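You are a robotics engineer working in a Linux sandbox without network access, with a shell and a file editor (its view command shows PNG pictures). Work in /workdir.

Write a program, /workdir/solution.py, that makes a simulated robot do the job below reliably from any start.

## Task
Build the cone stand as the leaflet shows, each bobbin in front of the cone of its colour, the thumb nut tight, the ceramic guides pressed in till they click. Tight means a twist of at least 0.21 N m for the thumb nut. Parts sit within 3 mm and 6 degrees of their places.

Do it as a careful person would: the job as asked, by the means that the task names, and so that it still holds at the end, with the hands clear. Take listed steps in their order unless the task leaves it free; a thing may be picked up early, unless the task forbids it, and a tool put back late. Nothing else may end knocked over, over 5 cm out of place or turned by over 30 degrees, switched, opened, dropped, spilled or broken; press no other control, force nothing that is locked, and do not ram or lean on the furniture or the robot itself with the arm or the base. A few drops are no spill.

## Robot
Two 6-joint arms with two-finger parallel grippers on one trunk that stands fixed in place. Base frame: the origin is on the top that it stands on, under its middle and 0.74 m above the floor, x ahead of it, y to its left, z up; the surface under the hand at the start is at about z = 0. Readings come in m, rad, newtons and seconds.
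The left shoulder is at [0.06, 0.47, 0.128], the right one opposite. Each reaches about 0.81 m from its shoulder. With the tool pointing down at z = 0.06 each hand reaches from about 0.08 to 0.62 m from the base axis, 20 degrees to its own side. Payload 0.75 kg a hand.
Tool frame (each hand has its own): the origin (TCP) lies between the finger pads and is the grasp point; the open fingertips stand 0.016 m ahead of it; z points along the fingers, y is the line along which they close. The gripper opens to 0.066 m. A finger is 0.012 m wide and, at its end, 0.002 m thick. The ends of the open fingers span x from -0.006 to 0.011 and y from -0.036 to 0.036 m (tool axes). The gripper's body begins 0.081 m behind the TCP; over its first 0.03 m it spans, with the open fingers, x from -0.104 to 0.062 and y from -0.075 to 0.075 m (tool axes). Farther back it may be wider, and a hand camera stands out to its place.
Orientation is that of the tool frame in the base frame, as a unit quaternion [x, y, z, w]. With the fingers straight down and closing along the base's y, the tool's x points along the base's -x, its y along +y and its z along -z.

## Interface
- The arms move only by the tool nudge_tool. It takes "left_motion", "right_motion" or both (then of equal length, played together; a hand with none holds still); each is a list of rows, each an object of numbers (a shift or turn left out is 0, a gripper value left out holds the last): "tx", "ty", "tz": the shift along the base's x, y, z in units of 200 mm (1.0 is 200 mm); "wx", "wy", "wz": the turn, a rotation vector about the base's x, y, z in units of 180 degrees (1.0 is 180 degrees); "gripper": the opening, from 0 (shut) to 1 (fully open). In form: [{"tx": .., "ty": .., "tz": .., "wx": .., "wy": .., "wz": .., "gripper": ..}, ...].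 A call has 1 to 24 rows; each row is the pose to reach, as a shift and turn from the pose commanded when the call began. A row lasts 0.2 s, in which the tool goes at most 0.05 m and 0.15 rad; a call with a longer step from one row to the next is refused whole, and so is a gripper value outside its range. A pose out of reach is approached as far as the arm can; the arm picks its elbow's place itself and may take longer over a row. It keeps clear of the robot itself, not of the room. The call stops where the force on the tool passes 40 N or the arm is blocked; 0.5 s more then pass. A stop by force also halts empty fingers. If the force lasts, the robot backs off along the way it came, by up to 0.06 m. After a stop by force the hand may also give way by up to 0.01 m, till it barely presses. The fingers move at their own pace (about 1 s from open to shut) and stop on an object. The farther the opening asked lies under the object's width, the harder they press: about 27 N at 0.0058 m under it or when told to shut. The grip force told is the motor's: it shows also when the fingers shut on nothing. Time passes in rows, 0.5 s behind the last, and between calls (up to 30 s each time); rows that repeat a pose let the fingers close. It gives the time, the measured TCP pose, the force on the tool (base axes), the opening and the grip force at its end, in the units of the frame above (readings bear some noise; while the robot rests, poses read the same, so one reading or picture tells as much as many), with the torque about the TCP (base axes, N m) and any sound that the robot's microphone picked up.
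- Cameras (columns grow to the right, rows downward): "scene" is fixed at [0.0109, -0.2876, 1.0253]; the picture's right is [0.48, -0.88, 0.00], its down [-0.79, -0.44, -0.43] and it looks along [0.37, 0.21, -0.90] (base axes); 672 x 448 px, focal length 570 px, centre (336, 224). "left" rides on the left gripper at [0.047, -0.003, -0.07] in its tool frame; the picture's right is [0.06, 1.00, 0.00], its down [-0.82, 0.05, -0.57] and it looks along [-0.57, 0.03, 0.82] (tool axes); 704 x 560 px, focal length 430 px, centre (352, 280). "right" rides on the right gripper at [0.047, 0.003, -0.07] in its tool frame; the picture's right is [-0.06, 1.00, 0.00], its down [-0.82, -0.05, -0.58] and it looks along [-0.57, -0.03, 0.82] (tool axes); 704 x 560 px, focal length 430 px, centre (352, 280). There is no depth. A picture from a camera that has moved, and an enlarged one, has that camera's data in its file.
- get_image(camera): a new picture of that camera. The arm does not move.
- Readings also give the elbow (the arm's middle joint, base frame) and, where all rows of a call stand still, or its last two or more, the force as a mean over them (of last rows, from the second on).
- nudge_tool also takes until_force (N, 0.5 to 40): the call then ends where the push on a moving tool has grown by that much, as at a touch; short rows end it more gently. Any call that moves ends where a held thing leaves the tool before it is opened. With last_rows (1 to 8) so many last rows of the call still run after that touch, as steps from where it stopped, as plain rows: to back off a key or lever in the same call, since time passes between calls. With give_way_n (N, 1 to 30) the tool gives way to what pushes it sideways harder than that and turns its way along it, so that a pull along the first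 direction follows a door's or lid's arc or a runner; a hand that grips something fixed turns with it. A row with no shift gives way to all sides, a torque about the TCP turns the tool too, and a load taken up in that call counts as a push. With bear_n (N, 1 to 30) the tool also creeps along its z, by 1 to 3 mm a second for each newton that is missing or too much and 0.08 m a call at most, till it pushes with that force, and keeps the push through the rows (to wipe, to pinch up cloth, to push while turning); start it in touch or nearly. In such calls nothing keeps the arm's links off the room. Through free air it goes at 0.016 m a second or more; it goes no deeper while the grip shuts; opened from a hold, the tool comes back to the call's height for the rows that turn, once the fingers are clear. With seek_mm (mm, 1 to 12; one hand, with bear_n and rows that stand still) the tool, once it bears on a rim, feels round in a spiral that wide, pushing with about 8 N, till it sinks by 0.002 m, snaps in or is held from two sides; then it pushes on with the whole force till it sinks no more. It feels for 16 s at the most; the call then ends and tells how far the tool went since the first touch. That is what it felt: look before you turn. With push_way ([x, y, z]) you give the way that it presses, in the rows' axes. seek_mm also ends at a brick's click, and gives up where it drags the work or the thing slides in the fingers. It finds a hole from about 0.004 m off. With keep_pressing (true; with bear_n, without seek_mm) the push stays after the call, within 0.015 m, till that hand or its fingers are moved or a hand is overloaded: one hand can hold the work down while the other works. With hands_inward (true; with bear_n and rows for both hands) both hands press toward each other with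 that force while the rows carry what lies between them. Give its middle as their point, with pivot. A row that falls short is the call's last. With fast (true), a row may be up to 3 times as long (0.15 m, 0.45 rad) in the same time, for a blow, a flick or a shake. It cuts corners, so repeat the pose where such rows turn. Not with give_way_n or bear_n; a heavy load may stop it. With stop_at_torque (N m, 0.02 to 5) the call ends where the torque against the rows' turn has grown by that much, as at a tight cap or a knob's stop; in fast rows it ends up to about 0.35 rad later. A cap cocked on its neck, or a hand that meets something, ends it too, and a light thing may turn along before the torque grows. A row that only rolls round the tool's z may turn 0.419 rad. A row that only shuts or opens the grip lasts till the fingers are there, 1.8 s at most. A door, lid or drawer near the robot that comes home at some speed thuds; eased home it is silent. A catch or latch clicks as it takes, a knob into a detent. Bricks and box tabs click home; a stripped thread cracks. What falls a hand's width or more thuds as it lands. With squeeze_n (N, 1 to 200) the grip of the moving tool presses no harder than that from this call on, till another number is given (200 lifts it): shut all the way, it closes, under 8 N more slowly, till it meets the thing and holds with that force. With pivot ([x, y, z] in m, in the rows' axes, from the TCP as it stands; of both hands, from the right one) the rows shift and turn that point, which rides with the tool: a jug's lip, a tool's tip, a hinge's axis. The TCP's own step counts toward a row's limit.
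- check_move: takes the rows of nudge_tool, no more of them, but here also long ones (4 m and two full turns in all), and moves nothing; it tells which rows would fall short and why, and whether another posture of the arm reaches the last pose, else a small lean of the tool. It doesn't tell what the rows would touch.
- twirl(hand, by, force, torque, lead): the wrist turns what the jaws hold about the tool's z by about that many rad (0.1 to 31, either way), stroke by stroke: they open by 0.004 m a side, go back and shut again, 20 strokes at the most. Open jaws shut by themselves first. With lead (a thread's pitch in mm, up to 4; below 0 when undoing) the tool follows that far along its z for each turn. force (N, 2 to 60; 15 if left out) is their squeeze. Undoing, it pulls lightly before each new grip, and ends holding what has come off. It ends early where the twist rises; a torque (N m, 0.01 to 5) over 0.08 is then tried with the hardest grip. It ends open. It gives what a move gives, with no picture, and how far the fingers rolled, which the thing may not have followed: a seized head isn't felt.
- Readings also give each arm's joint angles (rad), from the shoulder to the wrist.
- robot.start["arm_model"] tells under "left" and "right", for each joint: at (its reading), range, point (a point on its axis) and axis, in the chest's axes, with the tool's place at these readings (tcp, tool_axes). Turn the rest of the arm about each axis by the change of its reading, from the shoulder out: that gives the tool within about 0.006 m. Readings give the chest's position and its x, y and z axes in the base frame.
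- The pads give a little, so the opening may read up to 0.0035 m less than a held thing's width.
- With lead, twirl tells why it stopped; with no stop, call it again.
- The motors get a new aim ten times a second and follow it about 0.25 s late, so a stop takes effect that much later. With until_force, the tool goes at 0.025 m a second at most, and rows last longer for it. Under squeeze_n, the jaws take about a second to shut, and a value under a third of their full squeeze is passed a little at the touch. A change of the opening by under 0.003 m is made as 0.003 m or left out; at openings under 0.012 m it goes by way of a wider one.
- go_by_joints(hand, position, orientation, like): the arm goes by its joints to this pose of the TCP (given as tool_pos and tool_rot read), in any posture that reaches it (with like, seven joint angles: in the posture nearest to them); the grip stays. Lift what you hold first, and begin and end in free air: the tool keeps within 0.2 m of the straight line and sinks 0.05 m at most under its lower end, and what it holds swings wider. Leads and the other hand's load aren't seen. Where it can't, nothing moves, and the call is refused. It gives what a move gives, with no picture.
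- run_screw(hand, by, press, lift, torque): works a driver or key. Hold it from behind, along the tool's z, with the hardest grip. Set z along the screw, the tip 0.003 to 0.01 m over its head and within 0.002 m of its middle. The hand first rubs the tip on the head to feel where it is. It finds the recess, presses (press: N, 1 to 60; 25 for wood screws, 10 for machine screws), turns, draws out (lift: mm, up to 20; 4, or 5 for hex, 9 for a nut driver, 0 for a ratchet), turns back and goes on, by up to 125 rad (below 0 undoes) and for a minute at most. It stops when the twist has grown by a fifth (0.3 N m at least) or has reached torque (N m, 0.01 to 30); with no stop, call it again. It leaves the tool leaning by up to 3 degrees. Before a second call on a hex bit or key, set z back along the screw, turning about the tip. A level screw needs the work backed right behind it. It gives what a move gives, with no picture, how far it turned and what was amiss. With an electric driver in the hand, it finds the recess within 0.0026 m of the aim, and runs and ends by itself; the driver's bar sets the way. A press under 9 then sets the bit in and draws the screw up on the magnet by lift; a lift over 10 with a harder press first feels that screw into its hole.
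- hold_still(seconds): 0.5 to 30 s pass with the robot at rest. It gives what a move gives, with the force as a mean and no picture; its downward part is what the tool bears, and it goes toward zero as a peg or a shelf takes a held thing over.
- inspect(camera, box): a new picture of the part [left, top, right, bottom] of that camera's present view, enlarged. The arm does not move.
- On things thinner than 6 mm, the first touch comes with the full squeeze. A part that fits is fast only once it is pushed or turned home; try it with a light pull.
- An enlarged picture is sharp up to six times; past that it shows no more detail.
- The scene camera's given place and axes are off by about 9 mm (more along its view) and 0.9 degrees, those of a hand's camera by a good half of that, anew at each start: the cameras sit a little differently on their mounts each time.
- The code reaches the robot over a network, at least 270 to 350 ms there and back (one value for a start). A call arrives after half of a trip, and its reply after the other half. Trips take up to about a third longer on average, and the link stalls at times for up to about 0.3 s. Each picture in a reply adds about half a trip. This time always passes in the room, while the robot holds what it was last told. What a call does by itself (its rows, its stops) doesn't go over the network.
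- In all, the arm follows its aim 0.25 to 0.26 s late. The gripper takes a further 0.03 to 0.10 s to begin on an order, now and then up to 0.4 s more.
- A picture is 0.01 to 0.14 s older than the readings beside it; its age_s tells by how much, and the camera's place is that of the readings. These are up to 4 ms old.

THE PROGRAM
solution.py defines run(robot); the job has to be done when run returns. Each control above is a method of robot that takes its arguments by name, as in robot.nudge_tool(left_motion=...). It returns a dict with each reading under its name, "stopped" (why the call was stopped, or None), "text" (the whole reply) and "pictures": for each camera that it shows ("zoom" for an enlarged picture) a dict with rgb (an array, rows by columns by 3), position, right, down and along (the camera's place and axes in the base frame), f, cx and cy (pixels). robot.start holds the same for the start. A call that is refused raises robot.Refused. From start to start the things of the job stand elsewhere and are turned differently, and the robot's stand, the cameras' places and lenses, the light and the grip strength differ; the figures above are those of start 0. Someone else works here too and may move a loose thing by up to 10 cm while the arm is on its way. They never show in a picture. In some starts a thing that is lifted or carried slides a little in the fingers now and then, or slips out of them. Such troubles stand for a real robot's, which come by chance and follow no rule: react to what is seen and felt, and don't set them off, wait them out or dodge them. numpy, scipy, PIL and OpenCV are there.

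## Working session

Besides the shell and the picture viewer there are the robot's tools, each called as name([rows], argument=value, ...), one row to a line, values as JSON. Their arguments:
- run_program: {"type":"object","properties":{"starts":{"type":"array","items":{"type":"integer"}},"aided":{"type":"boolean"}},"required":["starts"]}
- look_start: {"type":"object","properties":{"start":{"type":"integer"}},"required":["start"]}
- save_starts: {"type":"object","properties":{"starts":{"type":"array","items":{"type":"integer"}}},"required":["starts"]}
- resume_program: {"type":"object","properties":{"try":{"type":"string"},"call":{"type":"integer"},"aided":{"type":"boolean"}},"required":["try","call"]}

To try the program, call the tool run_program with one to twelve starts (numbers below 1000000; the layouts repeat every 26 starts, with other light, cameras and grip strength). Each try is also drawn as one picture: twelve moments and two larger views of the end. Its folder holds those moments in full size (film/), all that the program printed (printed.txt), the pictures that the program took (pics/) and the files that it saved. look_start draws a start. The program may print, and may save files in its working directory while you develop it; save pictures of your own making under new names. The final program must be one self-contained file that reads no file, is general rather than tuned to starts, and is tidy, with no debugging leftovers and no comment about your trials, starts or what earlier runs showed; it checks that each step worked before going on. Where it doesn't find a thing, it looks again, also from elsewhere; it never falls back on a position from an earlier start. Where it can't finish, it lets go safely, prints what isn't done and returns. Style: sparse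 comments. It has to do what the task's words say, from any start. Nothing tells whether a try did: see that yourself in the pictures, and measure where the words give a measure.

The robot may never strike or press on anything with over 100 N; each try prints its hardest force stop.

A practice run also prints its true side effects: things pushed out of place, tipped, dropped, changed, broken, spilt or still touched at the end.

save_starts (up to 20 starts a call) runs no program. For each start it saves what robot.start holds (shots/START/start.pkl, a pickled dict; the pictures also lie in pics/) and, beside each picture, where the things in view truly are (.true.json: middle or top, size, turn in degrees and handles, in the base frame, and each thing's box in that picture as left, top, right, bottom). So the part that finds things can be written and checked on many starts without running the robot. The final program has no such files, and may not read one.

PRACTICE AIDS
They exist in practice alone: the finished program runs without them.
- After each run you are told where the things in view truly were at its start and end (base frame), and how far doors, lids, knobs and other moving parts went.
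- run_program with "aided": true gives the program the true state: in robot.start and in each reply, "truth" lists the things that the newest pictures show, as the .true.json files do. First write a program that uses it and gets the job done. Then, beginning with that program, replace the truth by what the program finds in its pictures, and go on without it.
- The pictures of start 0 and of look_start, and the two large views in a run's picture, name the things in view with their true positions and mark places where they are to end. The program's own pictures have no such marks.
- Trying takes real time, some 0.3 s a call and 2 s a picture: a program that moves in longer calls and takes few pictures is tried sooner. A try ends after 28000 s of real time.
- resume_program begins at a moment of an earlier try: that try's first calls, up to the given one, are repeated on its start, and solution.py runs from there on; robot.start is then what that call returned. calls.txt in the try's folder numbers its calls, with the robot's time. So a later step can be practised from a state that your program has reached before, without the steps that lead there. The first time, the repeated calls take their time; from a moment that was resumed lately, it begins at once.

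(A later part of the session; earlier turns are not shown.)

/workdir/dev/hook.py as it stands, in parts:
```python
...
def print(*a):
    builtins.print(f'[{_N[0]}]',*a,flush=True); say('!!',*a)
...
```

```bash
cd /workdir; cat src/b_parts.py; cat src/c_belief.py; cat dev/hook.py dev/drop.py
```

```text
# ---------------------------------------------------------------- the kit, in mm

TRAY_TOP, PLATE_TOP = 9, 14.1
BOSSES, PINS, SOCKET = ((-68, 10), (68, 10)), ((-26, -45), (26, -45)), (0, 10)


def block(x, y, half, top):
    return Box((x - half, y - half, TRAY_TOP), (x + half, y + half, top), 0.7, (1, 0.7, 0.7))


def peg(x, y, radius, top):
    return Lathe([(0, TRAY_TOP, 0), (radius, TRAY_TOP, 0), (radius, top, 0), (0, top, 0)], (x, y, 0))


def base_shape():
    z, y, wall, hole = PLATE_TOP, SOCKET[1], 14.3, 7.3
    boss = [(5.25, z, 0), (15, z, 0.5), (13, 31.5, 0.7), (12.5, 32, 0), (5.85, 32, 0), (5.25, 31.4, 1)]
    pin = [(0, z, 0), (2.6, z, 0.3), (2.6, 29, 0), (1.7, 30, 0.5), (0, 30, 0)]
    return Shape(Box((-120, -65, 1), (120, 65, z), 4.6, (1, 0, 0.3)),
                 *[Lathe(boss, (*at, 0)) for at in BOSSES], *[Lathe(pin, (*at, 0)) for at in PINS],
                 Box((-wall, y - wall, z), (-hole, y + wall, 42), 0.8), Box((hole, y - wall, z), (wall, y + wall, 42), 0.8),
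                 Box((-hole, y - wall, z), (hole, y - hole, 42), 0.8), Box((-hole, y + hole, z), (hole, y + wall, 42), 0.8),
                 marks=[Box((-118.6, -63.6, 0), (118.6, 63.6, 1), 0, (0, 0, 0.5))])


def turned(*profile):
    return Shape(Lathe(profile))


def circle(radius, x, y, z):
    return Lathe([(radius, z, 1), (radius, z, 0)], (x, y, 0))


SHAPES = {
    'base': base_shape(),
    'left tray': Shape(Box((-120, -125, 0), (120, 125, TRAY_TOP), 1), block(0, -90, 13.6, 31), block(80, -90, 13.6, 31),
                       *[peg(x, y, 4, 14) for x, y in ((0, -5), (0, 85), (-78, 48), (-78, 105), (85, -5), (85, 85))],
                       peg(-82, -96, 12, 17), peg(-82, -18, 12, 17)),
    'right tray': Shape(Box((-125, -120, 0), (115, 120, TRAY_TOP), 1), block(75, -70, 16.6, 39),
                        block(0, 25, 9, 18), block(0, 80, 9, 18),
                        *[Box((-100, y - 5, TRAY_TOP), (-50, y + 5, 17), 0.7) for y in (-35, 35)],
                        peg(0, -30, 2, 14), peg(0, -85, 2, 14), peg(70, 75, 3, 14), peg(70, 5, 7.5, 17)),
    'leaflet': Shape(Box((0, -210, 0), (2, 210, 297), 0, (1, 1, 1))),
    'spindle': turned((0, 0, 0), (4, 0, 0.5), (5, 1, 0.5), (5, 104, 0.7), (4, 105, 1), (0, 105, 0)),
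    'dish': turned((5.55, 0, 0.5), (27, 0, 0.5), (29, 2, 1), (29, 11, 1), (26.2, 11, 0.5), (26.2, 4.1, 0.3), (5.55, 4.1, 0.5)),
    'felt': turned((6.4, 0, 0), (23.3, 0, 0), (24, 0.7, 1), (24, 5.3, 1), (23.3, 6, 0.2), (6.4, 6, 0.2), (5.7, 5.3, 1), (5.7, 0.7, 0)),
    'holder': turned((6.2, 0, 0.3), (13.6, 0, 0), (14, 0.4, 1), (9.55, 35.3, 1), (8.8, 36, 0.3), (6.25, 36, 0.2), (5.5, 35.25, 1),
                     (5.5, 0.7, 0.7)),
    'cone': turned((14, 0, 0), (23, 0, 0), (25.3, 1.6, 0.5), (18.47, 70, 0.4), (16.03, 73.2, 0.3), (10.05, 73.2, 1),
                   (9.05, 82.2, 1), (6.33, 82.2, 1)),
    'bobbin': turned((3.05, 0, 0), (13, 0, 0.6), (13, 1.1, 0.4), (12.2, 1.1, 0.6), (12.2, 9.85, 0), (13, 9.85, 0.7), (13, 11, 0.7),
                     (11.7, 11, 1), (6, 11, 1), (3.05, 11, 0.7)),
    'mast': Shape(Box((-7, -7, 0), (7, 7, 200), 0.3, (1, 1, 1)), Box((-5, -5, 200), (5, 5, 207.4), 0.1, (1, 1, 0.5)),
                  Lathe([(0, 207.4, 0), (3.9, 207.4, 0), (3.9, 223.2, 0.3), (2.95, 224.2, 1), (0, 224.2, 0)])),
    'guide arm': Shape(Box((-82, -12, 0), (82, 12, 9), 0.4, (1, 1, 1)),
                       marks=[circle(5.35, -68, 0, 9), circle(5.35, 68, 0, 9), Box((-5.7, -5.7, 9), (5.7, 5.7, 9), 0, (1, 1, 1))]),
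    'washer': turned((5, 0, 0), (11.6, 0, 0), (12, 0.4, 1), (12, 3.6, 1), (11.6, 4, 0.5), (4.95, 4, 0.5), (4.5, 3.55, 1), (4.5, 0.4, 0)),
    'nut': turned((4.2, 0.8, 0.7), (5, 0, 0.5), (8.3, 0, 0.5), (9, 0.7, 0.7), (9, 6.9, 0.2), (15.9, 7, 1), (15.9, 17.6, 1),
                  (15.3, 18.2, 0.3), (5, 18.2, 0.3), (4.3, 17.5, 1)),
    'guide': turned((2, 0, 0.5), (3.9, 0, 0.5), (4.65, 0.7, 1), (4.65, 7, 0.3), (8, 7, 1), (8, 15, 1), (7, 16, 0.4), (4, 16, 0.5),
                    (1.95, 13.1, 0.5)),
}

# Where each part belongs on its tray: kind, x, y, height of its foot, turn in degrees.
TRAYS = {
    'left tray': [('spindle', 0, -90, 9, 0), ('spindle', 80, -90, 9, 0), ('dish', 0, -5, 9, 0), ('dish', 0, 85, 9, 0),
                  ('felt', -82, -96, 17, 0), ('felt', -82, -18, 17, 0), ('holder', -78, 48, 9, 0),
                  ('holder', -78, 105, 9, 0), ('cone', 85, -5, 9, 0), ('cone', 85, 85, 9, 0)],
    'right tray': [('bobbin', 0, -30, 9, 0), ('bobbin', 0, -85, 9, 0), ('mast', 75, -70, 9, 0), ('guide arm', -75, 0, 17, 90),
                   ('washer', 70, 5, 17, 0), ('nut', 70, 75, 9, 0), ('guide', 0, 25, 11, 0), ('guide', 0, 80, 11, 0)],
}

# Log colours beside the trays' wood: brightness, red less green, blue less green.
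WOOD = np.array([5.1, 0.13, -0.31])
THREAD = {'brown': (-1.09, 0.35, -0.33), 'blue': (-1.12, -0.33, 0.61)}
COLOURS = {
    'base': {'olive': (-0.25, -0.02, -0.1)}, 'left tray': {'wood': (0, 0, 0)}, 'right tray': {'wood': (0, 0, 0)},
    'spindle': {'steel': (-0.45, -0.02, 0.08)}, 'mast': {'steel': (-0.55, -0.08, 0.14)},
    'dish': {'black': (-1.13, -0.09, 0.24)}, 'felt': {'red': (-0.8, 1.04, 0.12)}, 'holder': {'white': (-0.25, -0.04, 0.08)},
    'cone': THREAD, 'bobbin': {'brown': (-0.66, 0.16, -0.07), 'blue': (-0.62, -0.28, 0.47)},
    'guide arm': {'steel': (-0.04, -0.1, 0.22)}, 'washer': {'brass': (-0.77, 0.16, -0.56)},
    'nut': {'black': (-1.18, -0.08, 0.19)}, 'guide': {'white': (0.04, -0.06, 0.17)}, 'leaflet': {'paper': (0, -0.07, 0.15)},
}

# The tilts, in degrees, at which a loose thing can rest.
TILTS = {'holder': (0, 97.1), 'guide': (0, 62, 90, 180), 'cone': (0, 95.5), 'spindle': (0, 90), 'mast': (0, 90),
         'dish': (0, 90, 180), 'nut': (0, 43, 90, 180), 'bobbin': (0, 90), 'leaflet': (30,)}
# Too slender to stand free: how deep each stands in its block.
SLENDER = {'spindle': 22, 'mast': 30}
# How far either way to try the heading of a large thing.
HEADINGS = {'base': 90, 'left tray': 30, 'right tray': 30, 'leaflet': 18}


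# How a part is held: height of the fingertips on it, its width there, and the turn after which it repeats (0: round).
HOLDS = {'bobbin': (5, 26, 0), 'spindle': (62, 10, 0), 'dish': (6.5, 58, 0), 'felt': (3, 48, 0), 'holder': (22, 22.5, 0),
         'cone': (55, 39.8, 0), 'mast': (155, 14, 90), 'guide arm': (4, 24, 180), 'washer': (2, 24, 0), 'nut': (9, 32, 0),
         'guide': (11, 15.8, 0)}
UPTURNED = {'guide': 9, 'nut': 13, 'dish': 4.5}
SQUEEZE = {'felt': 5}
PITCH = 1.25 * MM


def resting(shape, heading, tilt, x, y, level):
    """The pose at which a shape rests on a level with its middle over x, y."""
    R = rot(EZ * heading) @ rot(EY * tilt)
    middle = R @ shape.centre
    return pose((x - middle[0], y - middle[1], level - (shape.skin @ R[2]).min()), R)


# One finger in tool axes, y counted outwards from its tip's inner face.
FINGER_BACK = ((-21, 5.4, -39.4), (-1.4, 0, 16.7), (9.3, 0, 16.7))
FINGER_FRONT = ((9.9, 0.6, 13.7), (19.4, 22.8, -35))
FINGER_OUTLINE = ((-26, 6.7, -53.4), (-1.4, 0, 16.7), (9.3, 0, 16.7), (9.9, 0.6, 13.7), (19.4, 22.8, -35), (19.4, 90, -35), (-26, 160, -53.4))
TIP = np.array([4, 0, 15]) * MM


def finger_points(points, opening, side):
    return (np.array(points, float) + EY * opening / 2 / MM) * (1, side, 1)


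def finger_shape(opening):
    return Shape(marks=[Wire(*finger_points(line, opening, side)) for line in (FINGER_BACK, FINGER_FRONT) for side in (-1, 1)])


BODY_POINTS = np.vstack([Box(low, high).skin(13 * MM) for low, high in (
    ((-38, -75, -111), (38, 75, -81)), ((-108, -28, -165), (-38, 28, -83)),
    ((30, -14, -100), (64, 14, -62)), ((-40, -45, -215), (40, 45, -111)))])
FINGER_POINTS = np.array([(x, y, 16.7 - s) for s in (0, 3, 6, 10, 15, 21, 28, 36, 45, 55, 65, 75, 85)
                          for x in spaced(-1.4 - 0.35 * s, 9.3 + 0.2 * s, 4 + s / 8)
                          for y in spaced(0.096 * s, 2 + 0.42 * s, 4 + s / 8)])


def hand_points(opening):
    """Points on the gripper in tool axes, and the room that each should be given."""
    P = np.vstack([BODY_POINTS] + [finger_points(FINGER_POINTS, opening, side) * MM for side in (-1, 1)])
    return P, np.clip(0.07 * (10 * MM - P[:, 2]), 0, 7 * MM)
# ---------------------------------------------------------------- what is believed

def doubt(shift, turn=0.0, pivot=(0, 0, 0)):
    """The covariance of a pose that may be off by so many mm and degrees, turning about a point beside its origin."""
    L = np.diag(np.r_[np.ones(3) * shift * MM, np.ones(3) * turn * DEG])
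    L[:3, 3:] = cross_matrix(pivot) @ L[3:, 3:]
    return L @ L.T


class Belief:
    """One Kalman filter over the errors of all frames: joints, hands, cameras and things."""

    def __init__(self):
        self.frames, self.P = [], np.zeros((0, 0))

    def add(self, frame):
        self.frames.append(frame)
        self.P = np.pad(self.P, (0, 6))
        return slice(len(self.P) - 6, len(self.P))

    def factor(self, H):
        """Writes the errors H x as L z with z of unit spread; G z is then the error of all frames."""
        scale = np.tile(np.repeat([1.0, 0.05], 3), len(H) // 6)[:, None]
        PH = self.P @ (H * scale).T
        value, axes = np.linalg.eigh(H * scale @ PH)
        keep = value > (0.01 * MM) ** 2
        size, axes = np.sqrt(value[keep]), axes[:, keep]
        return axes * size / scale, PH @ axes / size

    def update(self, G, z, cov):
        step = G @ z
        for frame in self.frames:
            frame.correct(step[frame.slot])
        self.P -= G @ (np.eye(len(z)) - cov) @ G.T


class Frame:
    """A pose that rides on a parent. Its error is a shift and a turn in the parent's axes."""

    def __init__(self, belief, parent, local, cov):
        self.belief, self.slot = belief, belief.add(self)
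        self.reset(parent, local, cov)

    def reset(self, parent, local, cov):
        self.parent, self.local = parent, local.copy()
        self.fade(0.0, cov)

    def fade(self, kept, cov):
        P = self.belief.P
        P[self.slot] *= kept
        P[:, self.slot] *= kept
        P[self.slot, self.slot] += cov

    def loosen(self, cov):
        self.fade(1.0, cov)

    def tie(self, M):
        """Adds M x to this frame's error."""
        P = self.belief.P
        P[self.slot] += M @ P
        P[:, self.slot] += P @ M.T

    def correct(self, step):
        self.local = shifted(self.local, step)

    @property
    def T(self):
        return self.local if self.parent is None else self.parent.T @ self.local

    def motion(self, point):
        """How a point on this frame moves and turns with the errors of all frames."""
        if self.parent is None:
            M, R = np.zeros((6, len(self.belief.P))), np.eye(3)
        else:
            M, R = self.parent.motion(point), self.parent.T[:3, :3]
        M[:, self.slot] += np.block([[R, cross_matrix(self.T[:3, 3] - point) @ R], [0 * R, R]])
        return M

    def rides_on(self, frame):
        return self is frame or (isinstance(self.parent, Frame) and self.parent.rides_on(frame))


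class Thing(Frame):
    def __init__(self, belief, kind):
        super().__init__(belief, None, np.eye(4), doubt(0))
        self.kind, self.shape = kind, SHAPES.get(kind)
        self.large = kind in HEADINGS
        self.known = self.fitted = self.sought = False
        self.colour = self.arm = self.home = None
        self.support = 0.0

    def put(self, T, cov, parent=None):
        self.reset(parent, T if parent is None else inv(parent.T) @ T, cov)
        self.known = True

    def at(self, x=0.0, y=0.0, z=0.0):
        return apply(self.T, np.array([x, y, z]) * MM)

    @property
    def axis(self):
        return self.T[:3, 2]

    @property
    def middle(self):
        return apply(self.T, self.shape.centre)
"""development only: logging, overlays and checkpoints"""
import os,pickle,time,sys,builtins,traceback
_LOG=open('log.txt','w')
def say(*a):
    builtins.print(*[np.round(x,2) if isinstance(x,(np.ndarray,float)) else x for x in a],file=_LOG,flush=True)
_N=[0]
def print(*a):
    builtins.print(f'[{_N[0]}]',*a,flush=True); say('!!',*a)
class Rec:
    def __init__(s,robot): s.r=robot; s.start=robot.start; s.Refused=robot.Refused; s.n=0
    def __getattr__(s,name):
        f=getattr(s.r,name)
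        def call(**k):
            r=f(**k); s.n+=1; _N[0]=s.n
            if r.get('truth'): s.truth=r['truth']
            if r['stopped'] or r.get('heard'):
                msg=f">> {name} {str(r['stopped'])[:75]} {r.get('heard')}"
                if 'torque grew' in msg or r.get('heard')=='snap': say(s.n,msg)
                else: print(msg)
            return r
        return call
    def __getstate__(s): return {'n':s.n}
    def __setstate__(s,d): s.__dict__.update(d)
def _overlay(view,fit,text):
    im=(255*(view.rgb[:,:,::-1]/255.)**.8).astype(np.uint8)
    if fit is not None and hasattr(fit,'uv'):
        for p,mm in zip(fit.uv,fit.match): cv2.circle(im,(int(p[0]*16),int(p[1]*16)),14,(0,255,0) if mm>.5 else (255,0,255),-1,cv2.LINE_AA,4)
    im=np.ascontiguousarray(im[::-1,::-1]); cv2.putText(im,text,(4,18),0,.55,(0,255,255),1,cv2.LINE_AA); return im
np.set_printoptions(linewidth=200,suppress=True)
os.makedirs('ov',exist_ok=True); os.makedirs('ck',exist_ok=True)
def wrap_method(cls,name):
    def deco(f):
        old=getattr(cls,name); setattr(cls,name,lambda self,*a,**k:f(old,self,*a,**k))
    return deco
@wrap_method(Eyes,'__init__')
def _(old,self,robot): old(self,Rec(robot)); self.last_fit=(0,0)
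@wrap_method(Eyes,'picture')
def _(old,self,arm,box=None):
    p=old(self,arm,box); self.pic=self.robot.n
    cv2.imwrite(f'ov/{self.pic:04d}.jpg',np.ascontiguousarray(p['rgb'][::-1,::-1,::-1]))
    return p
@wrap_method(Eyes,'accept')
def _(old,self,fit):
    old(self,fit); cv2.imwrite(f'ov/{self.pic:04d}.jpg',_overlay(fit.view,fit,f'{self.pic} {fit.score:.2f} z{norm(fit.z):.1f}'))
    self.last_fit=(fit.score,norm(fit.z))
@wrap_method(Eyes,'track')
def _(old,self,view,*a,**k):
    view.T=view.camera.T; vg=[f'{x.kind[0]}{self.in_view(view,x):.2f}/{self.vagueness(view,x)*1e3:.0f}' for x in self.known() if x.large and self.vagueness(view,x)>6*MM and self.in_view(view,x)>.1]
    if vg: say('     vague',*vg)
    t=time.process_time(); shown,missing=old(self,view,*a,**k)
    say(f'  [{self.pic}] track %.2f z%.1f {time.process_time()-t:.1f}s'%self.last_fit,' '.join(f'{x.kind[:4]}{x.support*100:.0f}' for x in shown),*[f'MISS {x.kind} {x.support:.2f}' for x in missing])
    return shown,missing
@wrap_method(Eyes,'doubt_all')
def _(old,self,view,anchors,share):
    say(f'  [{self.pic}] wide try',[(a.kind,round(a.support,2)) for a in anchors],share); old(self,view,anchors,share)
@wrap_method(Eyes,'recheck')
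def _(old,self,view,thing,slack):
    T=thing.local.copy(); old(self,view,thing,slack); d=gap(thing.local,T)
    if norm(d)>1e-9: say(f'  [{self.pic}] recheck moved',thing.kind,d[:3]*1e3,d[3:]/DEG,'score %.2f'%self.last_fit[0])
@wrap_method(Hunter,'trials')
def _(old,self,view,thing,guesses,slacks):
    t=time.process_time(); r=old(self,view,thing,guesses,slacks)
    say(f'   [{self.pic}] trials {thing.kind} n{len(guesses)} {time.process_time()-t:.1f}s',[(round(x[0],2),round(angle_between(x[3].bodies[0].T[:3,2],EZ)/DEG)) for x in r[:4]]); return r
@wrap_method(Hunter,'try_part')
def _(old,self,view,thing,point):
    t=time.process_time(); r=old(self,view,thing,point)
    say(f'   [{self.pic}] try_part {thing.kind} at',np.round(point*1e3),f'{time.process_time()-t:.1f}s'); return r
@wrap_method(Hunter,'hunt')
def _(old,self,view,thing,centre,radius,*a,**k):
    if not thing.large: _register(); pickle.dump((self,self.things.index(thing),centre,radius,view.T,self.arm_of(view).name,view.rgb,view.f,view.c),open(f'ck/{self.robot.n:04d}_hunt{self.things.index(thing)}.pk','wb'))
    ok=old(self,view,thing,centre,radius,*a,**k)
    if ok: say(f'  [{self.pic}] FOUND {thing.kind}',np.round(thing.middle*1e3),'tilt',round(angle_between(thing.axis,EZ)/DEG),thing.colour)
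    else: say(f'  [{self.pic}] not found {thing.kind}')
    return ok
def _register():
    import types
    m=types.ModuleType('sol'); m.__dict__.update(globals()); sys.modules['sol']=m
    for v in list(globals().values()):
        if isinstance(v,type) and v.__module__==_register.__module__: v.__module__='sol'
    return m
def checkpoint(job,name):
    _register()
    pickle.dump(job,open(f'ck/{job.robot.n:04d}_{name}.pkl','wb')); say(f'== checkpoint {name} call {job.robot.n} cpu {time.process_time():.0f} {time.strftime("%H:%M:%S")}')
def restore(robot,path):
    _register(); job=pickle.load(open(path,'rb')); n=job.robot.n
    job.robot=Rec(robot); job.robot.n=_N[0]=n
    for a in job.arms: a.robot=job.robot
    for t in job.things: t.shape=SHAPES[t.kind]
    return job
@wrap_method(Planner,'choose')
def _(old,self,part,seat,f):
    t=time.process_time(); r=old(self,part,seat,f); h=r[1][0]
    say(f'plan {part.kind} {r[0].name} {type(r[2]).__name__} tilt {np.arctan2(-h[2,0],-h[2,2])/DEG:.0f} take {heading_of(part.T@h)/DEG:.0f} at',np.round(part.middle*1e3),f'{time.process_time()-t:.1f}s')
    return r
@wrap_method(Arm,'go')
def _(old,self,goal,*a,**k):
    s=old(self,goal,*a,**k); d=gap(self.tool,goal)
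    say(f'      {self.robot.n} go miss {np.round(d[:3]*1e3,1)} {np.round(d[3:]/DEG,1)} F {np.round(self.force)} {np.round(self.opening*1e3,1)}'); return s
@wrap_method(Arm,'grip')
def _(old,self,*a,**k):
    old(self,*a,**k); say(f'  {self.robot.n} grip {self.opening*1e3:.1f}')
@wrap_method(Seat,'offset')
def _(old,self,part):
    o=old(self,part); say(f'    off {np.round(o*1e3,1)} tilt {angle_between(part.axis,self.at()[:3,2])/DEG:.1f}'); return o
@wrap_method(Job,'turn_nut')
def _(old,self,arm,*a,**k):
    s=old(self,arm,*a,**k); say(f'    turn q5 {arm.q[5]:.2f} twist {arm.twist:.2f}'); return s
@wrap_method(Job,'tighten')
def _(old,self,arm):
    f=arm.follow; L=[]
    def g(*a,**k):
        r=f(*a,**k); L.append(f'{arm.q[5]:.2f}:{-arm.twist:.2f}'); return r
    arm.follow=g
    try: return old(self,arm)
    finally: del arm.follow; say('    tighten',*L)
@wrap_method(Job,'screw_down')
def _(old,self,*a,**k):
    s=old(self,*a,**k); print(f'twist {s:.2f}'); return s
@wrap_method(Job,'step')
def _(old,self,kind,side):
    checkpoint(self,f'{kind}{side}'.replace(' ','')); old(self,kind,side)
@wrap_method(Job,'place_base')
def _(old,self):
    checkpoint(self,'base'); old(self); say('base',self.base.T[:3,3]*1e3,yaw_of(self.base.T)/DEG,self.base_cost(self.base.T))
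@wrap_method(Job,'square_up')
def _(old,self):
    checkpoint(self,'square'); old(self)
@wrap_method(Job,'view_of')
def _(old,self,*a,**k):
    v=old(self,*a,**k)
    if not getattr(self,'todo',1): print('skew %.1f'%(wrap(yaw_of(inv(self.base.T)@self.placed['guide arm',0].T),np.pi)/DEG))
    return v
@wrap_method(Job,'audit')
def _(old,self):
    old(self); checkpoint(self,'end')
    for (kind,side),p in self.placed.items():
        d=inv(self.base.T)@p.T; say('final',kind,side,np.round(d[:3,3]*1e3,1),'tilt %.1f yaw %.1f'%(angle_between(d[:3,2],EZ)/DEG,yaw_of(d)/DEG))
@wrap_method(Handler,'glance')
def _(old,self,arm,thing,*a):
    try: old(self,arm,thing,*a)
    except Trouble:
        _register(); pickle.dump(self,open(f'ck/{self.robot.n:04d}_failed.pkl','wb')); raise
def resume(robot,path):
    job=restore(robot,path)
    try:
        if path.endswith('base.pkl'): job.place_base()
        job.build()
    except (Trouble,Lost) as trouble: print(f'Stopped: {trouble}')
    job.withdraw(); print('undone',job.faults,job.todo)
"""development only: lets parts fall on their way"""
_S=int(os.getcwd().split('start')[-1]); _R=np.random.default_rng(_S)
_STEPS=[(k,s) for k,seat in SEATS.items() for s in range(len(seat[1]))]
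_DROP={_STEPS[i] for i in _R.permutation(len(_STEPS))[:4]}; _ARMED=[None]
@wrap_method(Job,'step')
def _(old,self,kind,side):
    _ARMED[0]=(kind,side) if (kind,side) in _DROP else None
    old(self,kind,side)
@wrap_method(Arm,'follow')
def _(old,self,path,*a,**k):
    if self.load and _ARMED[0] and norm(self.fk(path[-1])[:2,3]-self.fk(self.q)[:2,3])>.1:
        _ARMED[0]=None; n=1+int(len(path)*0.75*_R.random()**1.5)
        old(self,path[:n],*a,**k)
        print('DROP',self.load.kind,np.round(self.load.middle*1e3))
        self.grip(min(self.opening+.008,self.FULL)); self.grip(0)
        raise Trouble(f'the {self.load.kind} slipped in the fingers')
    return old(self,path,*a,**k)
@wrap_method(Job,'place_base')
def _(old,self):
    old(self)
    if _S%2:
        self.find_leaflet(); print('leaflet',self.leaflet.known,np.round(self.leaflet.T[:3,3]*1e3),round(yaw_of(self.leaflet.T)/DEG),round(self.back*1e3))
```

```bash
cd /workdir; for s in 313 315 317 321 323 327 329; do echo "== $s"; grep -n "leaflet" runs/056_start$s/printed.txt | head -3; grep -n "no free way" runs/056_start$s/printed.txt | head; done; cat dev/leaf2.py; cat dev/nut1.py; cat dev/off.py
```

```text
== 313
1:[51] leaflet True [ 534. -192.    1.] 0 553
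== 315
1:[51] leaflet True [526. -90.   1.] 1 547
== 317
1:[108] leaflet True [ 522. -148.    1.] -2 550
== 321
1:[44] leaflet True [536. -33.   1.] -1 557
2:[55] no free way for the right hand; trying again
3:[57] no free way for the right hand; trying again
4:[100] no free way for the right hand; trying again
5:[102] no free way for the right hand; trying again
== 323
1:[46] leaflet True [521. -64.   1.] -1 544
== 327
1:[49] leaflet True [724.  28.   1.] 0 723
== 329
1:[70] leaflet True [543.  36.   1.] 0 561
exec(open('/workdir/dev/off.py').read())
J,A,w,centre,radius,v=hunt_state('/workdir/runs/055_start307/ck/0472_hunt7.pk')
seat=Seat(J.placed['mast',0],0,0,209,15.2,.5); tr=J.trays[J.right]
for x,z in ((.492,0),(.494,0),(.497,0),(.497,-.0008),(.494,-.0008)):
  w.put(resting(w.shape,0,0,x,-.268,z),doubt(1,1)); out=[]
  for b in (x+.017,.55,.62):
    J.back=b
    try: r=J.choose(w,seat,True); h=r[1][0]; out.append((b,type(r[2]).__name__,round(np.arctan2(-h[2,0],-h[2,2])/DEG),round(heading_of(w.T@h)/DEG)))
    except NoWay as e: out.append((b,'no'))
  print(x,z,np.round(apply(inv(tr.T),w.middle)*1e3,1),out)
exec(open('/workdir/dev/off.py').read())
def state(run,hunt,call):
    J,A,t,centre,radius,v=hunt_state(glob.glob(f'/workdir/runs/{run}/ck/{hunt:04d}_hunt*.pk')[0])
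    z=A.hide_fingers(A.view(picture(pic_of(run,call)))); return J,A,t,v,z
CASES=[('056_start323',513,514,(.428,-.316,.02)),('056_start313',595,598,(.399,-.262,.02)),('056_start321',646,647,None),('056_start321',641,642,(.271,-.112,.02))]
if __name__=='__main__':
  ims=[]
  for run,hunt,call,p in CASES:
    J,A,t,v,z=state(run,hunt,call); t.known=False; J.zoom=lambda *a:z
    p=z.on_level(z.c*0+(352,280),.012) if p is None else np.array(p)
    tr=J.try_part(v,t,p); m,T,_,fit=tr[0]; b=fit.bodies[0]
    print(run,m,b.support,b.seen,b.weakest,J.colour_of(fit,t,b),z.floor,np.round(b.T[:3,3]*1e3),round(angle_between(b.T[:3,2],EZ)/DEG),z.f)
    ims.append(overlay(z,None,.6,fit,gamma=.55))
  montage(ims,2)
exec(open('/workdir/dev/vis.py').read())
import types
def load(path):
    m=types.ModuleType('sol'); m.__dict__.update(globals())
    class Rec:
        def __setstate__(s,d): s.__dict__.update(d)
    m.Rec=Rec; sys.modules['sol']=m
    job=pickle.load(open(path,'rb'))
    for t in job.things: t.shape=SHAPES[t.kind]
    return job
def picture(path):
    p=json.load(open(path[:-4]+'.json')); p['rgb']=cv2.imread(path)[:,:,::-1].copy(); return p
def pic_of(run,call):
    calls=[int(l.split()[0]) for l in open(f'/workdir/runs/{run}/calls.txt') if 'get_image' in l or 'inspect' in l]
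    pics=sorted(glob.glob(f'/workdir/runs/{run}/pics/*.png'),key=lambda p:int(p.split('/')[-1].split('_')[0]))[3:]
    return pics[calls.index(call)]
def hunt_state(path):
    m=types.ModuleType('sol'); m.__dict__.update(globals())
    class Rec:
        def __setstate__(s,d): s.__dict__.update(d)
    m.Rec=Rec; sys.modules['sol']=m
    J,i,centre,radius,T,name,rgb,f,c=pickle.load(open(path,'rb'))
    for t in J.things: t.shape=SHAPES[t.kind]
    A=getattr(J,name); v=A.hide_fingers(View({'rgb':rgb,'f':f,'cx':c[0]+.5,'cy':c[1]+.5},A.camera))
    return J,A,J.things[i],centre,radius,v
def pic_of(run,call):
    calls=[int(l.split()[0]) for l in open(f'/workdir/runs/{run}/calls.txt') if 'get_image' in l or 'inspect' in l]
    pics=sorted(glob.glob(f'/workdir/runs/{run}/pics/*.png'),key=lambda p:int(p.split('/')[-1].split('_')[0]))
    return pics[calls.index(call)-len(calls)]
```

```bash
cd /workdir; cat runs/056_start321/printed.txt | cut -c1-200 | head -70; cat src/e_arm.py
```

```text
[44] leaflet True [536. -33.   1.] -1 557
[55] no free way for the right hand; trying again
[57] no free way for the right hand; trying again
[100] no free way for the right hand; trying again
[102] no free way for the right hand; trying again
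[363] DROP cone [387.  87. 212.]
[364] >> nudge_tool None thud
[365] the cone slipped in the fingers; trying again
[555] DROP guide arm [ 290. -307.  128.]
[556] >> nudge_tool None thud
[557] the guide arm slipped in the fingers; trying again
[597] DROP washer [ 327. -116.  189.]
[598] >> nudge_tool None thud
[599] the washer slipped in the fingers; trying again
[634] DROP nut [300. -89. 203.]
[635] >> nudge_tool None thud
[636] the nut slipped in the fingers; trying again
[898] Stopped: the nut is nowhere to be seen
[899] Not done: nut 1 is not fitted; guide 1 is not fitted; guide 2 is not fitted
# ---------------------------------------------------------------- arms

class Trouble(Exception):
    """A step did not go as planned."""


class NoWay(Trouble):
    """A move cannot be made; nothing has moved."""


class Lost(Exception):
    """The job cannot go on."""


class Lag:
    """Learns by how much each joint trails its aim: an offset of the command, each joint's sag and its friction."""

    OFFSET = np.repeat([5 * MM, 0.012], 3) ** 2
    SAG = (np.array([2, 10, 5, 3, 4, 2]) * 1e-3) ** 2
    FRICTION = (np.array([1, 5, 2, 1, 1, 1]) * 1e-3) ** 2

    def __init__(self):
        self.x = np.r_[np.zeros(12), np.array([2.5, 17, 7, 2, 4, 3]) * 1e-3]
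        self.P = np.diag(np.r_[self.OFFSET, self.SAG, self.FRICTION])

    @staticmethod
    def terms(T, J, way):
        inverse = np.linalg.inv(J)
        return np.hstack([inverse[:, :3], inverse[:, 3:] @ T[:3, :3], np.eye(6), np.diag(way)])

    def lead(self, T, J, way):
        return self.terms(T, J, way) @ self.x

    def wander(self, share):
        self.P += share * np.diag(np.r_[np.zeros(6), self.SAG, 0.5 * self.FRICTION])

    def restart(self):
        """After a stop the robot's command is the measured pose."""
        self.x[:6] = self.P[:6] = self.P[:, :6] = 0
        self.P[:6, :6] = 0.3 * np.diag(self.OFFSET)
        self.wander(0.5)

    def learn(self, T, J, way, trailed, stuck):
        H, scatter = self.terms(T, J, way), np.linalg.inv(J) * np.repeat([0.7 * MM, 0.005], 3)
        noise = scatter @ scatter.T + np.diag((0.3 * self.x[12:] * stuck) ** 2)
        gain = self.P @ H.T @ np.linalg.inv(H @ self.P @ H.T + noise)
        self.x += gain @ np.clip(trailed - H @ self.x, -0.03, 0.03)
        self.x[12:] = np.clip(self.x[12:], 1e-3, 0.03)
        self.P -= gain @ H @ self.P


class Arm(Frame):
    """One arm. Its error as a frame is that of its joint readings; `hand` takes up what these don't explain."""

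    JOINTS = [0, 1, 3, 4, 5, 6]
    FULL = 0.066
    ERRORS = np.array([2, 1, 1, 5, 2.2, 3]) * DEG
    SLACK = doubt(0.8, 0.15)

    def __init__(self, robot, belief, name):
        self.robot, self.name = robot, name
        model, chest = robot.start['arm_model'][name], np.array(robot.start['chest position'])
        self.limits = np.array(model['range'])[self.JOINTS]
        self.points = np.array(model['point'])[self.JOINTS] + chest
        self.axes = unit(np.array(model['axis'])[self.JOINTS])
        self.home = pose(model['tcp'] + chest, Rotation.from_matrix(np.transpose(model['tool_axes'])).as_matrix())
        self.q = self.q_home = np.array(model['at'])[self.JOINTS]
        self.shoulder = self.points[1]
        self.offset, self.lag = np.zeros(6), Lag()
        J = self.jacobian(self.q)[:3]
        self.prior = np.linalg.inv(np.diag(1 / self.ERRORS ** 2) + J.T @ J / (6.5 * MM) ** 2)
        super().__init__(belief, None, np.eye(4), self.prior)
        self.mount = inv(self.home) @ camera_pose(robot.start['pictures'][name])
        self.hand = Frame(belief, self, np.eye(4), self.SLACK)
        along = np.r_[self.mount[:3, 2] * 7 * MM, 0, 0, 0]
        self.camera = Frame(belief, self.hand, self.mount, doubt(4, 0.5) + np.outer(along, along))
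        self.fingers = Thing(belief, 'fingers')
        self.fingers.put(self.hand.T, doubt(0.3, 0.2), self.hand)
        self.load, self.parked, self.clicked = None, False, False
        self.read(robot.start)
        self.command = self.fk(self.q)

    @property
    def T(self):
        return self.fk(self.q + self.offset)

    @property
    def tool(self):
        return self.hand.T

    def motion(self, point):
        M = np.zeros((6, len(self.belief.P)))
        M[:, self.slot] = self.jacobian(self.q + self.offset, point)
        return M

    def correct(self, step):
        self.offset = self.offset + step

    def chain(self, q):
        T, origins, axes = np.eye(4), [], []
        for p, a, turn in zip(self.points, self.axes, q - self.q_home):
            origins.append(T[:3, :3] @ p + T[:3, 3])
            axes.append(T[:3, :3] @ a)
            R = rot(a * turn)
            T = T @ pose(p - R @ p, R)
        return T @ self.home, np.array(origins), np.array(axes)

    def fk(self, q):
        return self.chain(q)[0]

    def tool_at(self, q):
        return self.fk(q + self.offset) @ self.hand.local

    def jacobian(self, q, point=None):
        T, origins, axes = self.chain(q)
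        return np.vstack([np.cross(axes, (T[:3, 3] if point is None else point) - origins).T, axes.T])

    def ik(self, T, q):
        for _ in range(25):
            now, origins, axes = self.chain(q)
            e = gap(T, now)
            if norm(e) < 1e-5:
                return q
            J = np.vstack([np.cross(axes, now[:3, 3] - origins).T, axes.T])
            step = np.linalg.solve(J.T @ J + 1e-5 * np.eye(6), J.T @ e)
            q = q + step * min(1, 0.5 / norm(step))
        return None

    def stretch(self, T):
        """How far the wrist stands from the shoulder."""
        return norm(T[:3, 3] - 0.2 * T[:3, 2] - self.shoulder)

    def bearing(self, point):
        return float(np.arctan2(point[1] - self.shoulder[1], point[0] - self.shoulder[0]))

    def joints_for(self, T, seed=None):
        """The readings at which the tool truly stands at T, or None where it can't."""
        if self.stretch(T) > 0.592:
            return None
        if seed is None:
            seed = np.array([0, 0.2, 1.2, 0, 1.7, 0])
            seed[0] = self.q_home[0] + self.axes[0, 2] * (self.bearing(T[:3, 3] - 0.2 * T[:3, 2]) - self.bearing(self.home[:3, 3]))
            now, _, axes = self.chain(seed)
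            seed[5] = rotvec(turn_onto(T[:3, 2], now[:3, 2]) @ T[:3, :3] @ now[:3, :3].T) @ axes[5]
        q = self.ik(T @ inv(self.hand.local), seed + self.offset)
        if q is None:
            return None
        q = q - self.offset
        low, high = self.limits[:, 0] + 0.05, self.limits[:, 1] - 0.05
        low[2], high[2], low[4] = 0.4, 2.7, 0.25
        return q if (q > low).all() and (q < high).all() else None

    def line(self, goal, q=None, step=0.03, turn=0.1):
        """Joint readings along a straight line to the goal, or None where it leaves the arm's reach."""
        q = self.q if q is None else q
        start, path = self.tool_at(q), []
        d = gap(goal, start)
        n = int(max(1, np.ceil(norm(d[:3]) / step), np.ceil(norm(d[3:]) / turn)))
        for i in range(1, n + 1):
            q = self.joints_for(shifted(start, d * i / n), q)
            if q is None:
                return None
            path.append(q)
        return path

    def stand_at(self, q):
        kept = np.exp(-norm(q - self.q) / 0.8 - 0.003)
        self.hand.local = shifted(np.eye(4), gap(self.hand.local, np.eye(4)) * kept)
        self.hand.fade(kept, (1 - kept ** 2) * self.SLACK)
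        self.q = q

    def read(self, reply):
        key = self.name + '_'
        T = pose(reply[key + 'tool_pos'], Rotation.from_quat(reply[key + 'tool_rot']).as_matrix())
        coarse = np.array(reply[key + 'joint angles'])[self.JOINTS]
        weight = np.r_[np.full(3, 1 / 0.1e-3), np.full(3, 1 / 0.7e-3)]
        J = self.jacobian(coarse) * weight[:, None]
        self.stand_at(coarse + np.linalg.solve(J.T @ J + np.eye(6) / 1e-3 ** 2, J.T @ (gap(T, self.fk(coarse)) * weight)))
        self.opening = reply[key + 'opening']
        self.force = np.array(reply.get(key + 'mean force', reply[key + 'ft_force']))
        self.twist = float(np.array(reply[key + 'torque']) @ T[:3, 2])
        self.clicked |= any(word in str(reply.get('heard')) for word in ('snap', 'click'))

    def view(self, picture):
        q = self.ik(camera_pose(picture) @ inv(self.mount), self.q)
        self.stand_at(self.q if q is None else q)
        self.fingers.shape = finger_shape(self.opening)
        return View(picture, self.camera)

    def hide_fingers(self, view):
        mask = np.zeros((view.h, view.w), np.uint8)
        for side in (-1, 1):
            uv = view.project(apply(self.fingers.T, finger_points(FINGER_OUTLINE, self.opening, side) * MM))
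            cv2.fillPoly(mask, [np.rint(uv).astype(np.int32)], 1)
            cv2.polylines(mask, [np.rint(uv).astype(np.int32)], True, 1, int(3 + view.f / 70))
        view.blocked = mask > 0
        return view

    def send(self, aims, grip=None, **options):
        """Plays joint aims as rows. Returns why it stopped, or None."""
        poses, last = [], self.command
        for q in aims:
            T = self.fk(q)
            d = gap(T, last)
            n = int(max(1, np.ceil(norm(d[:3]) / 0.049), np.ceil(norm(d[3:]) / 0.147)))
            poses += [shifted(last, d * i / n) for i in range(1, n + 1)]
            last = T
        while poses:
            rows = []
            for T in poses[:24]:
                d = gap(T, self.command)
                if rows and norm(d[3:]) > 2.9:
                    break
                rows.append(dict(zip(('tx', 'ty', 'tz', 'wx', 'wy', 'wz'), map(float, np.r_[d[:3] / 0.2, d[3:] / np.pi]))))
                if grip is not None:
                    rows[-1]['gripper'] = float(np.clip(grip / self.FULL, 0, 1))
            stopped = self.play(rows, poses[len(rows) - 1], **options)
            poses = poses[len(rows):]
            if stopped:
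                return stopped
        return None

    def play(self, rows, command, **options):
        try:
            reply = self.robot.nudge_tool(**{self.name + '_motion': rows}, **options)
        except self.robot.Refused as refusal:
            raise Trouble(f'a move of the {self.name} arm was refused: {refusal}')
        self.read(reply)
        self.command, self.parked = command, False
        if reply['stopped']:
            self.command = self.fk(self.q)
            self.lag.restart()
        return reply['stopped']

    def swing(self, q):
        """Lets the robot find its own way by the joints."""
        T = self.fk(q)
        try:
            self.read(self.robot.go_by_joints(hand=self.name, position=T[:3, 3].tolist(), like=np.insert(q, 2, 0).tolist(),
                                              orientation=Rotation.from_matrix(T[:3, :3]).as_quat().tolist()))
        except self.robot.Refused as refusal:
            raise Trouble(f'the {self.name} arm is stuck: {refusal}')
        self.command = self.fk(self.q)
        self.lag.restart()

    def grip(self, opening, **options):
        self.play([{'gripper': float(np.clip(opening / self.FULL, 0, 1))}] * 2, self.command, **options)

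    def holds(self, part):
        give = 9 if part.kind in SQUEEZE else 4.5
        return -give < self.opening / MM - HOLDS[part.kind][1] < 3.5

    def led(self, q, way):
        return q + self.lag.lead(self.fk(q), self.jacobian(q), way)

    def follow(self, path, grip=None, learn=True, idle=0.0, **options):
        """Follows joint readings, leading each joint by its lag, but for those that turn less than `idle` in all.
        Learns from the move unless it is one in touch."""
        aims, way, before = [], np.zeros(6), self.q
        busy = np.ptp([before] + path, axis=0) >= idle
        for q0, q in zip([before] + path, path):
            way = np.where(busy & (np.abs(q - q0) > 2e-4), np.clip((q - q0) / 1.5e-3, -1, 1), way)
            aims.append(self.led(q, way))
        stopped = self.send(aims + [aims[-1], self.led(path[-1], 0.5 * way)], grip, **options)
        self.lag.wander(0.015 + 0.3 * min(norm((self.q - before)[:5]), 1.5))
        if learn and not stopped:
            stuck = np.abs(self.q - before) < 1e-3
            self.lag.learn(self.fk(self.q), self.jacobian(self.q), way, aims[-1] - self.q, stuck)
        if self.load and ('left the tool' in str(stopped) or not self.holds(self.load)):
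            raise Trouble(f'the {self.load.kind} slipped in the fingers')
        return stopped

    def go(self, goal, step=0.03, learn=True):
        path = self.line(goal, step=step, turn=3.3 * step)
        if path is None:
            raise NoWay(f'the {self.name} arm cannot reach {np.round(goal[:3, 3], 3)}')
        stopped = self.follow(path, learn=learn)
        if stopped and learn:
            raise Trouble(f'the {self.name} hand met something')
        return stopped

    def settle(self, goal, across=0.8 * MM, tries=4):
        for _ in range(tries):
            d = gap(goal, self.tool)
            if norm(d[:2]) < across and abs(d[2]) < 1.5 * across and norm(d[3:]) < 0.8 * DEG:
                break
            self.go(goal, 0.015)
```

```bash
cd /workdir; ls runs/056_start327 runs/056_start321 | head -30; grep -n "FOUND leaflet" -B6 runs/056_start327/log.txt | cut -c1-200; sed -n 1,200p runs/056_start321/log.txt | grep -n -A40 "FOUND leaflet" | cut -c1-160; python3 - <<'E'
import json,glob
for s in (327,321,329,313):
    for f in sorted(glob.glob(f'/workdir/shots/*/*scene*.true.json'))[:0]: pass
import os
print(os.listdir('/workdir/shots')[:60])
E
```

```text
runs/056_start321:
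calls.txt
ck
film
film.png
log.txt
ov
pics
printed.txt
solution.py

runs/056_start327:
calls.txt
ck
film
film.png
log.txt
ov
pics
printed.txt
solution.py
36-  44 grip 46.4
37-     vague b0.93/6
38-  [47] track 0.76 z2.5 1.0s base74 left86 righ87 spin71 spin70 dish63 dish65 felt78 felt78 hold83 cone80 cone79
39-base [214.87 -73.8   -1.03] 8.27 0.58
40-  [49] track 0.78 z1.1 0.6s base88 left80 righ86 nut75 spin70 dish60 felt81
41-   [49] trials leaflet n4 1.0s [(np.float64(0.92), 30), (np.float64(0.88), 30), (np.float64(0.77), 30), (np.float64(0.65), 30)]
42:  [49] FOUND leaflet [800.  28. 129.] tilt 30 paper
41:  [44] FOUND leaflet [612. -33. 129.] tilt 30 paper
42-!! leaflet True [536. -33.   1.] -1 557
43-== checkpoint bobbin0 call 44 cpu 28 05:41:21
44-  [46] track 0.81 z0.9 0.9s righ91 bobb69 bobb73 mast90 guid83 wash74 guid67 guid64 MISS leaflet 0.00
45-    off [188.  411.5  -4.4] tilt 0.0
46-plan bobbin right Seat tilt -0 take -24 at [ 356. -418.   15.] 2.0s
47-  [48] track 0.81 z1.7 0.3s righ88 bobb74 bobb82 wash81
48-      49 go miss [-0.4  0.4 -0.5] [-0.1  0.1 -0.1] F [-2. -1.  2.] 39.7
49-  [50] track 0.79 z1.6 0.3s righ89 bobb69 bobb82
50-      51 go miss [1.  0.9 0.1] [ 0.1 -0.   0.2] F [2. 1. 3.] 39.7
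51-      52 go miss [-0.8  0.1 -0.7] [ 0.   0.2 -0.2] F [ 4. -0.  0.] 39.7
52-      53 go miss [ 0.8  0.1 -0.1] [-0.1 -0.1  0. ] F [-1. -1. -2.] 39.7
53-  54 grip 24.3
54-!! no free way for the right hand; trying again
55-  56 grip 24.3
56-!! no free way for the right hand; trying again
57-  58 grip 24.3
58-  [61] track 0.82 z1.4 0.2s base78 left69 bobb82
59-      62 go miss [ 0.7 -0.9 -0.6] [-0.3 -0.2  0.2] F [ 0. -1.  2.] 24.3
60-      63 go miss [ 1.2 -0.4 -0.9] [-0.1 -0.1  0.2] F [-1. -2.  1.] 24.3
61-  64 grip 32.3
62-  [67] track 0.81 z2.6 0.5s base79 leaf90 left81 righ69 bobb81 guid77 nut70 guid78 spin76
63-    off [ 53.2 165.3 -14. ] tilt 0.8
64-plan bobbin right Seat tilt -0 take 57 at [ 271. -151.    5.] 0.1s
65-  [69] track 0.80 z1.9 0.2s base72 bobb81
66-      70 go miss [ 0.3 -1.2 -0.3] [-0.2 -0.  -0.1] F [ 0. -2. -0.] 40.0
67-  [71] track 0.76 z0.8 0.2s base62 bobb77
68-      72 go miss [ 0.3 -0.2  0.8] [0.  0.  0.1] F [-1. -1.  1.] 40.0
69-  73 grip 24.3
70-  [76] track 0.79 z1.3 0.3s base74 left84 bobb80 dish61 felt87
71-      77 go miss [1.4 0.1 0.2] [-0.  -0.1  0. ] F [ 3.  9. -0.] 24.3
72-  [78] track 0.78 z1.4 0.2s base68 left86 bobb75 dish49 felt85
73-    off [ 0.4  0.8 19.9] tilt 0.3
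74-    off [ 0.7  0.9 14.9] tilt 0.2
75-    off [ 0.7  0.9 14.9] tilt 0.2
76-    off [ 0.7  0.9 14.9] tilt 0.2
77-    off [-0.1  0.7 10.9] tilt 0.5
78-  [85] track 0.78 z1.0 0.2s base74 left80 bobb75 felt84
79-    off [-0.1  0.  11. ] tilt 0.3
80-    off [-0.1  0.  11. ] tilt 0.3
81-      86 go miss [ 0.3  0.2 -0.7] [-0.   0.1  0. ] F [2. 3. 4.] 24.3
['3', '23', '8', '5', '17', '26', '27', '21', '9', '2', '11', '25', '13', '6', '14', '19', '29', '30', '24', '7', '0', '31', '22', '20', '10', '18', '15', '12', '16', '4', '1', '28']
```

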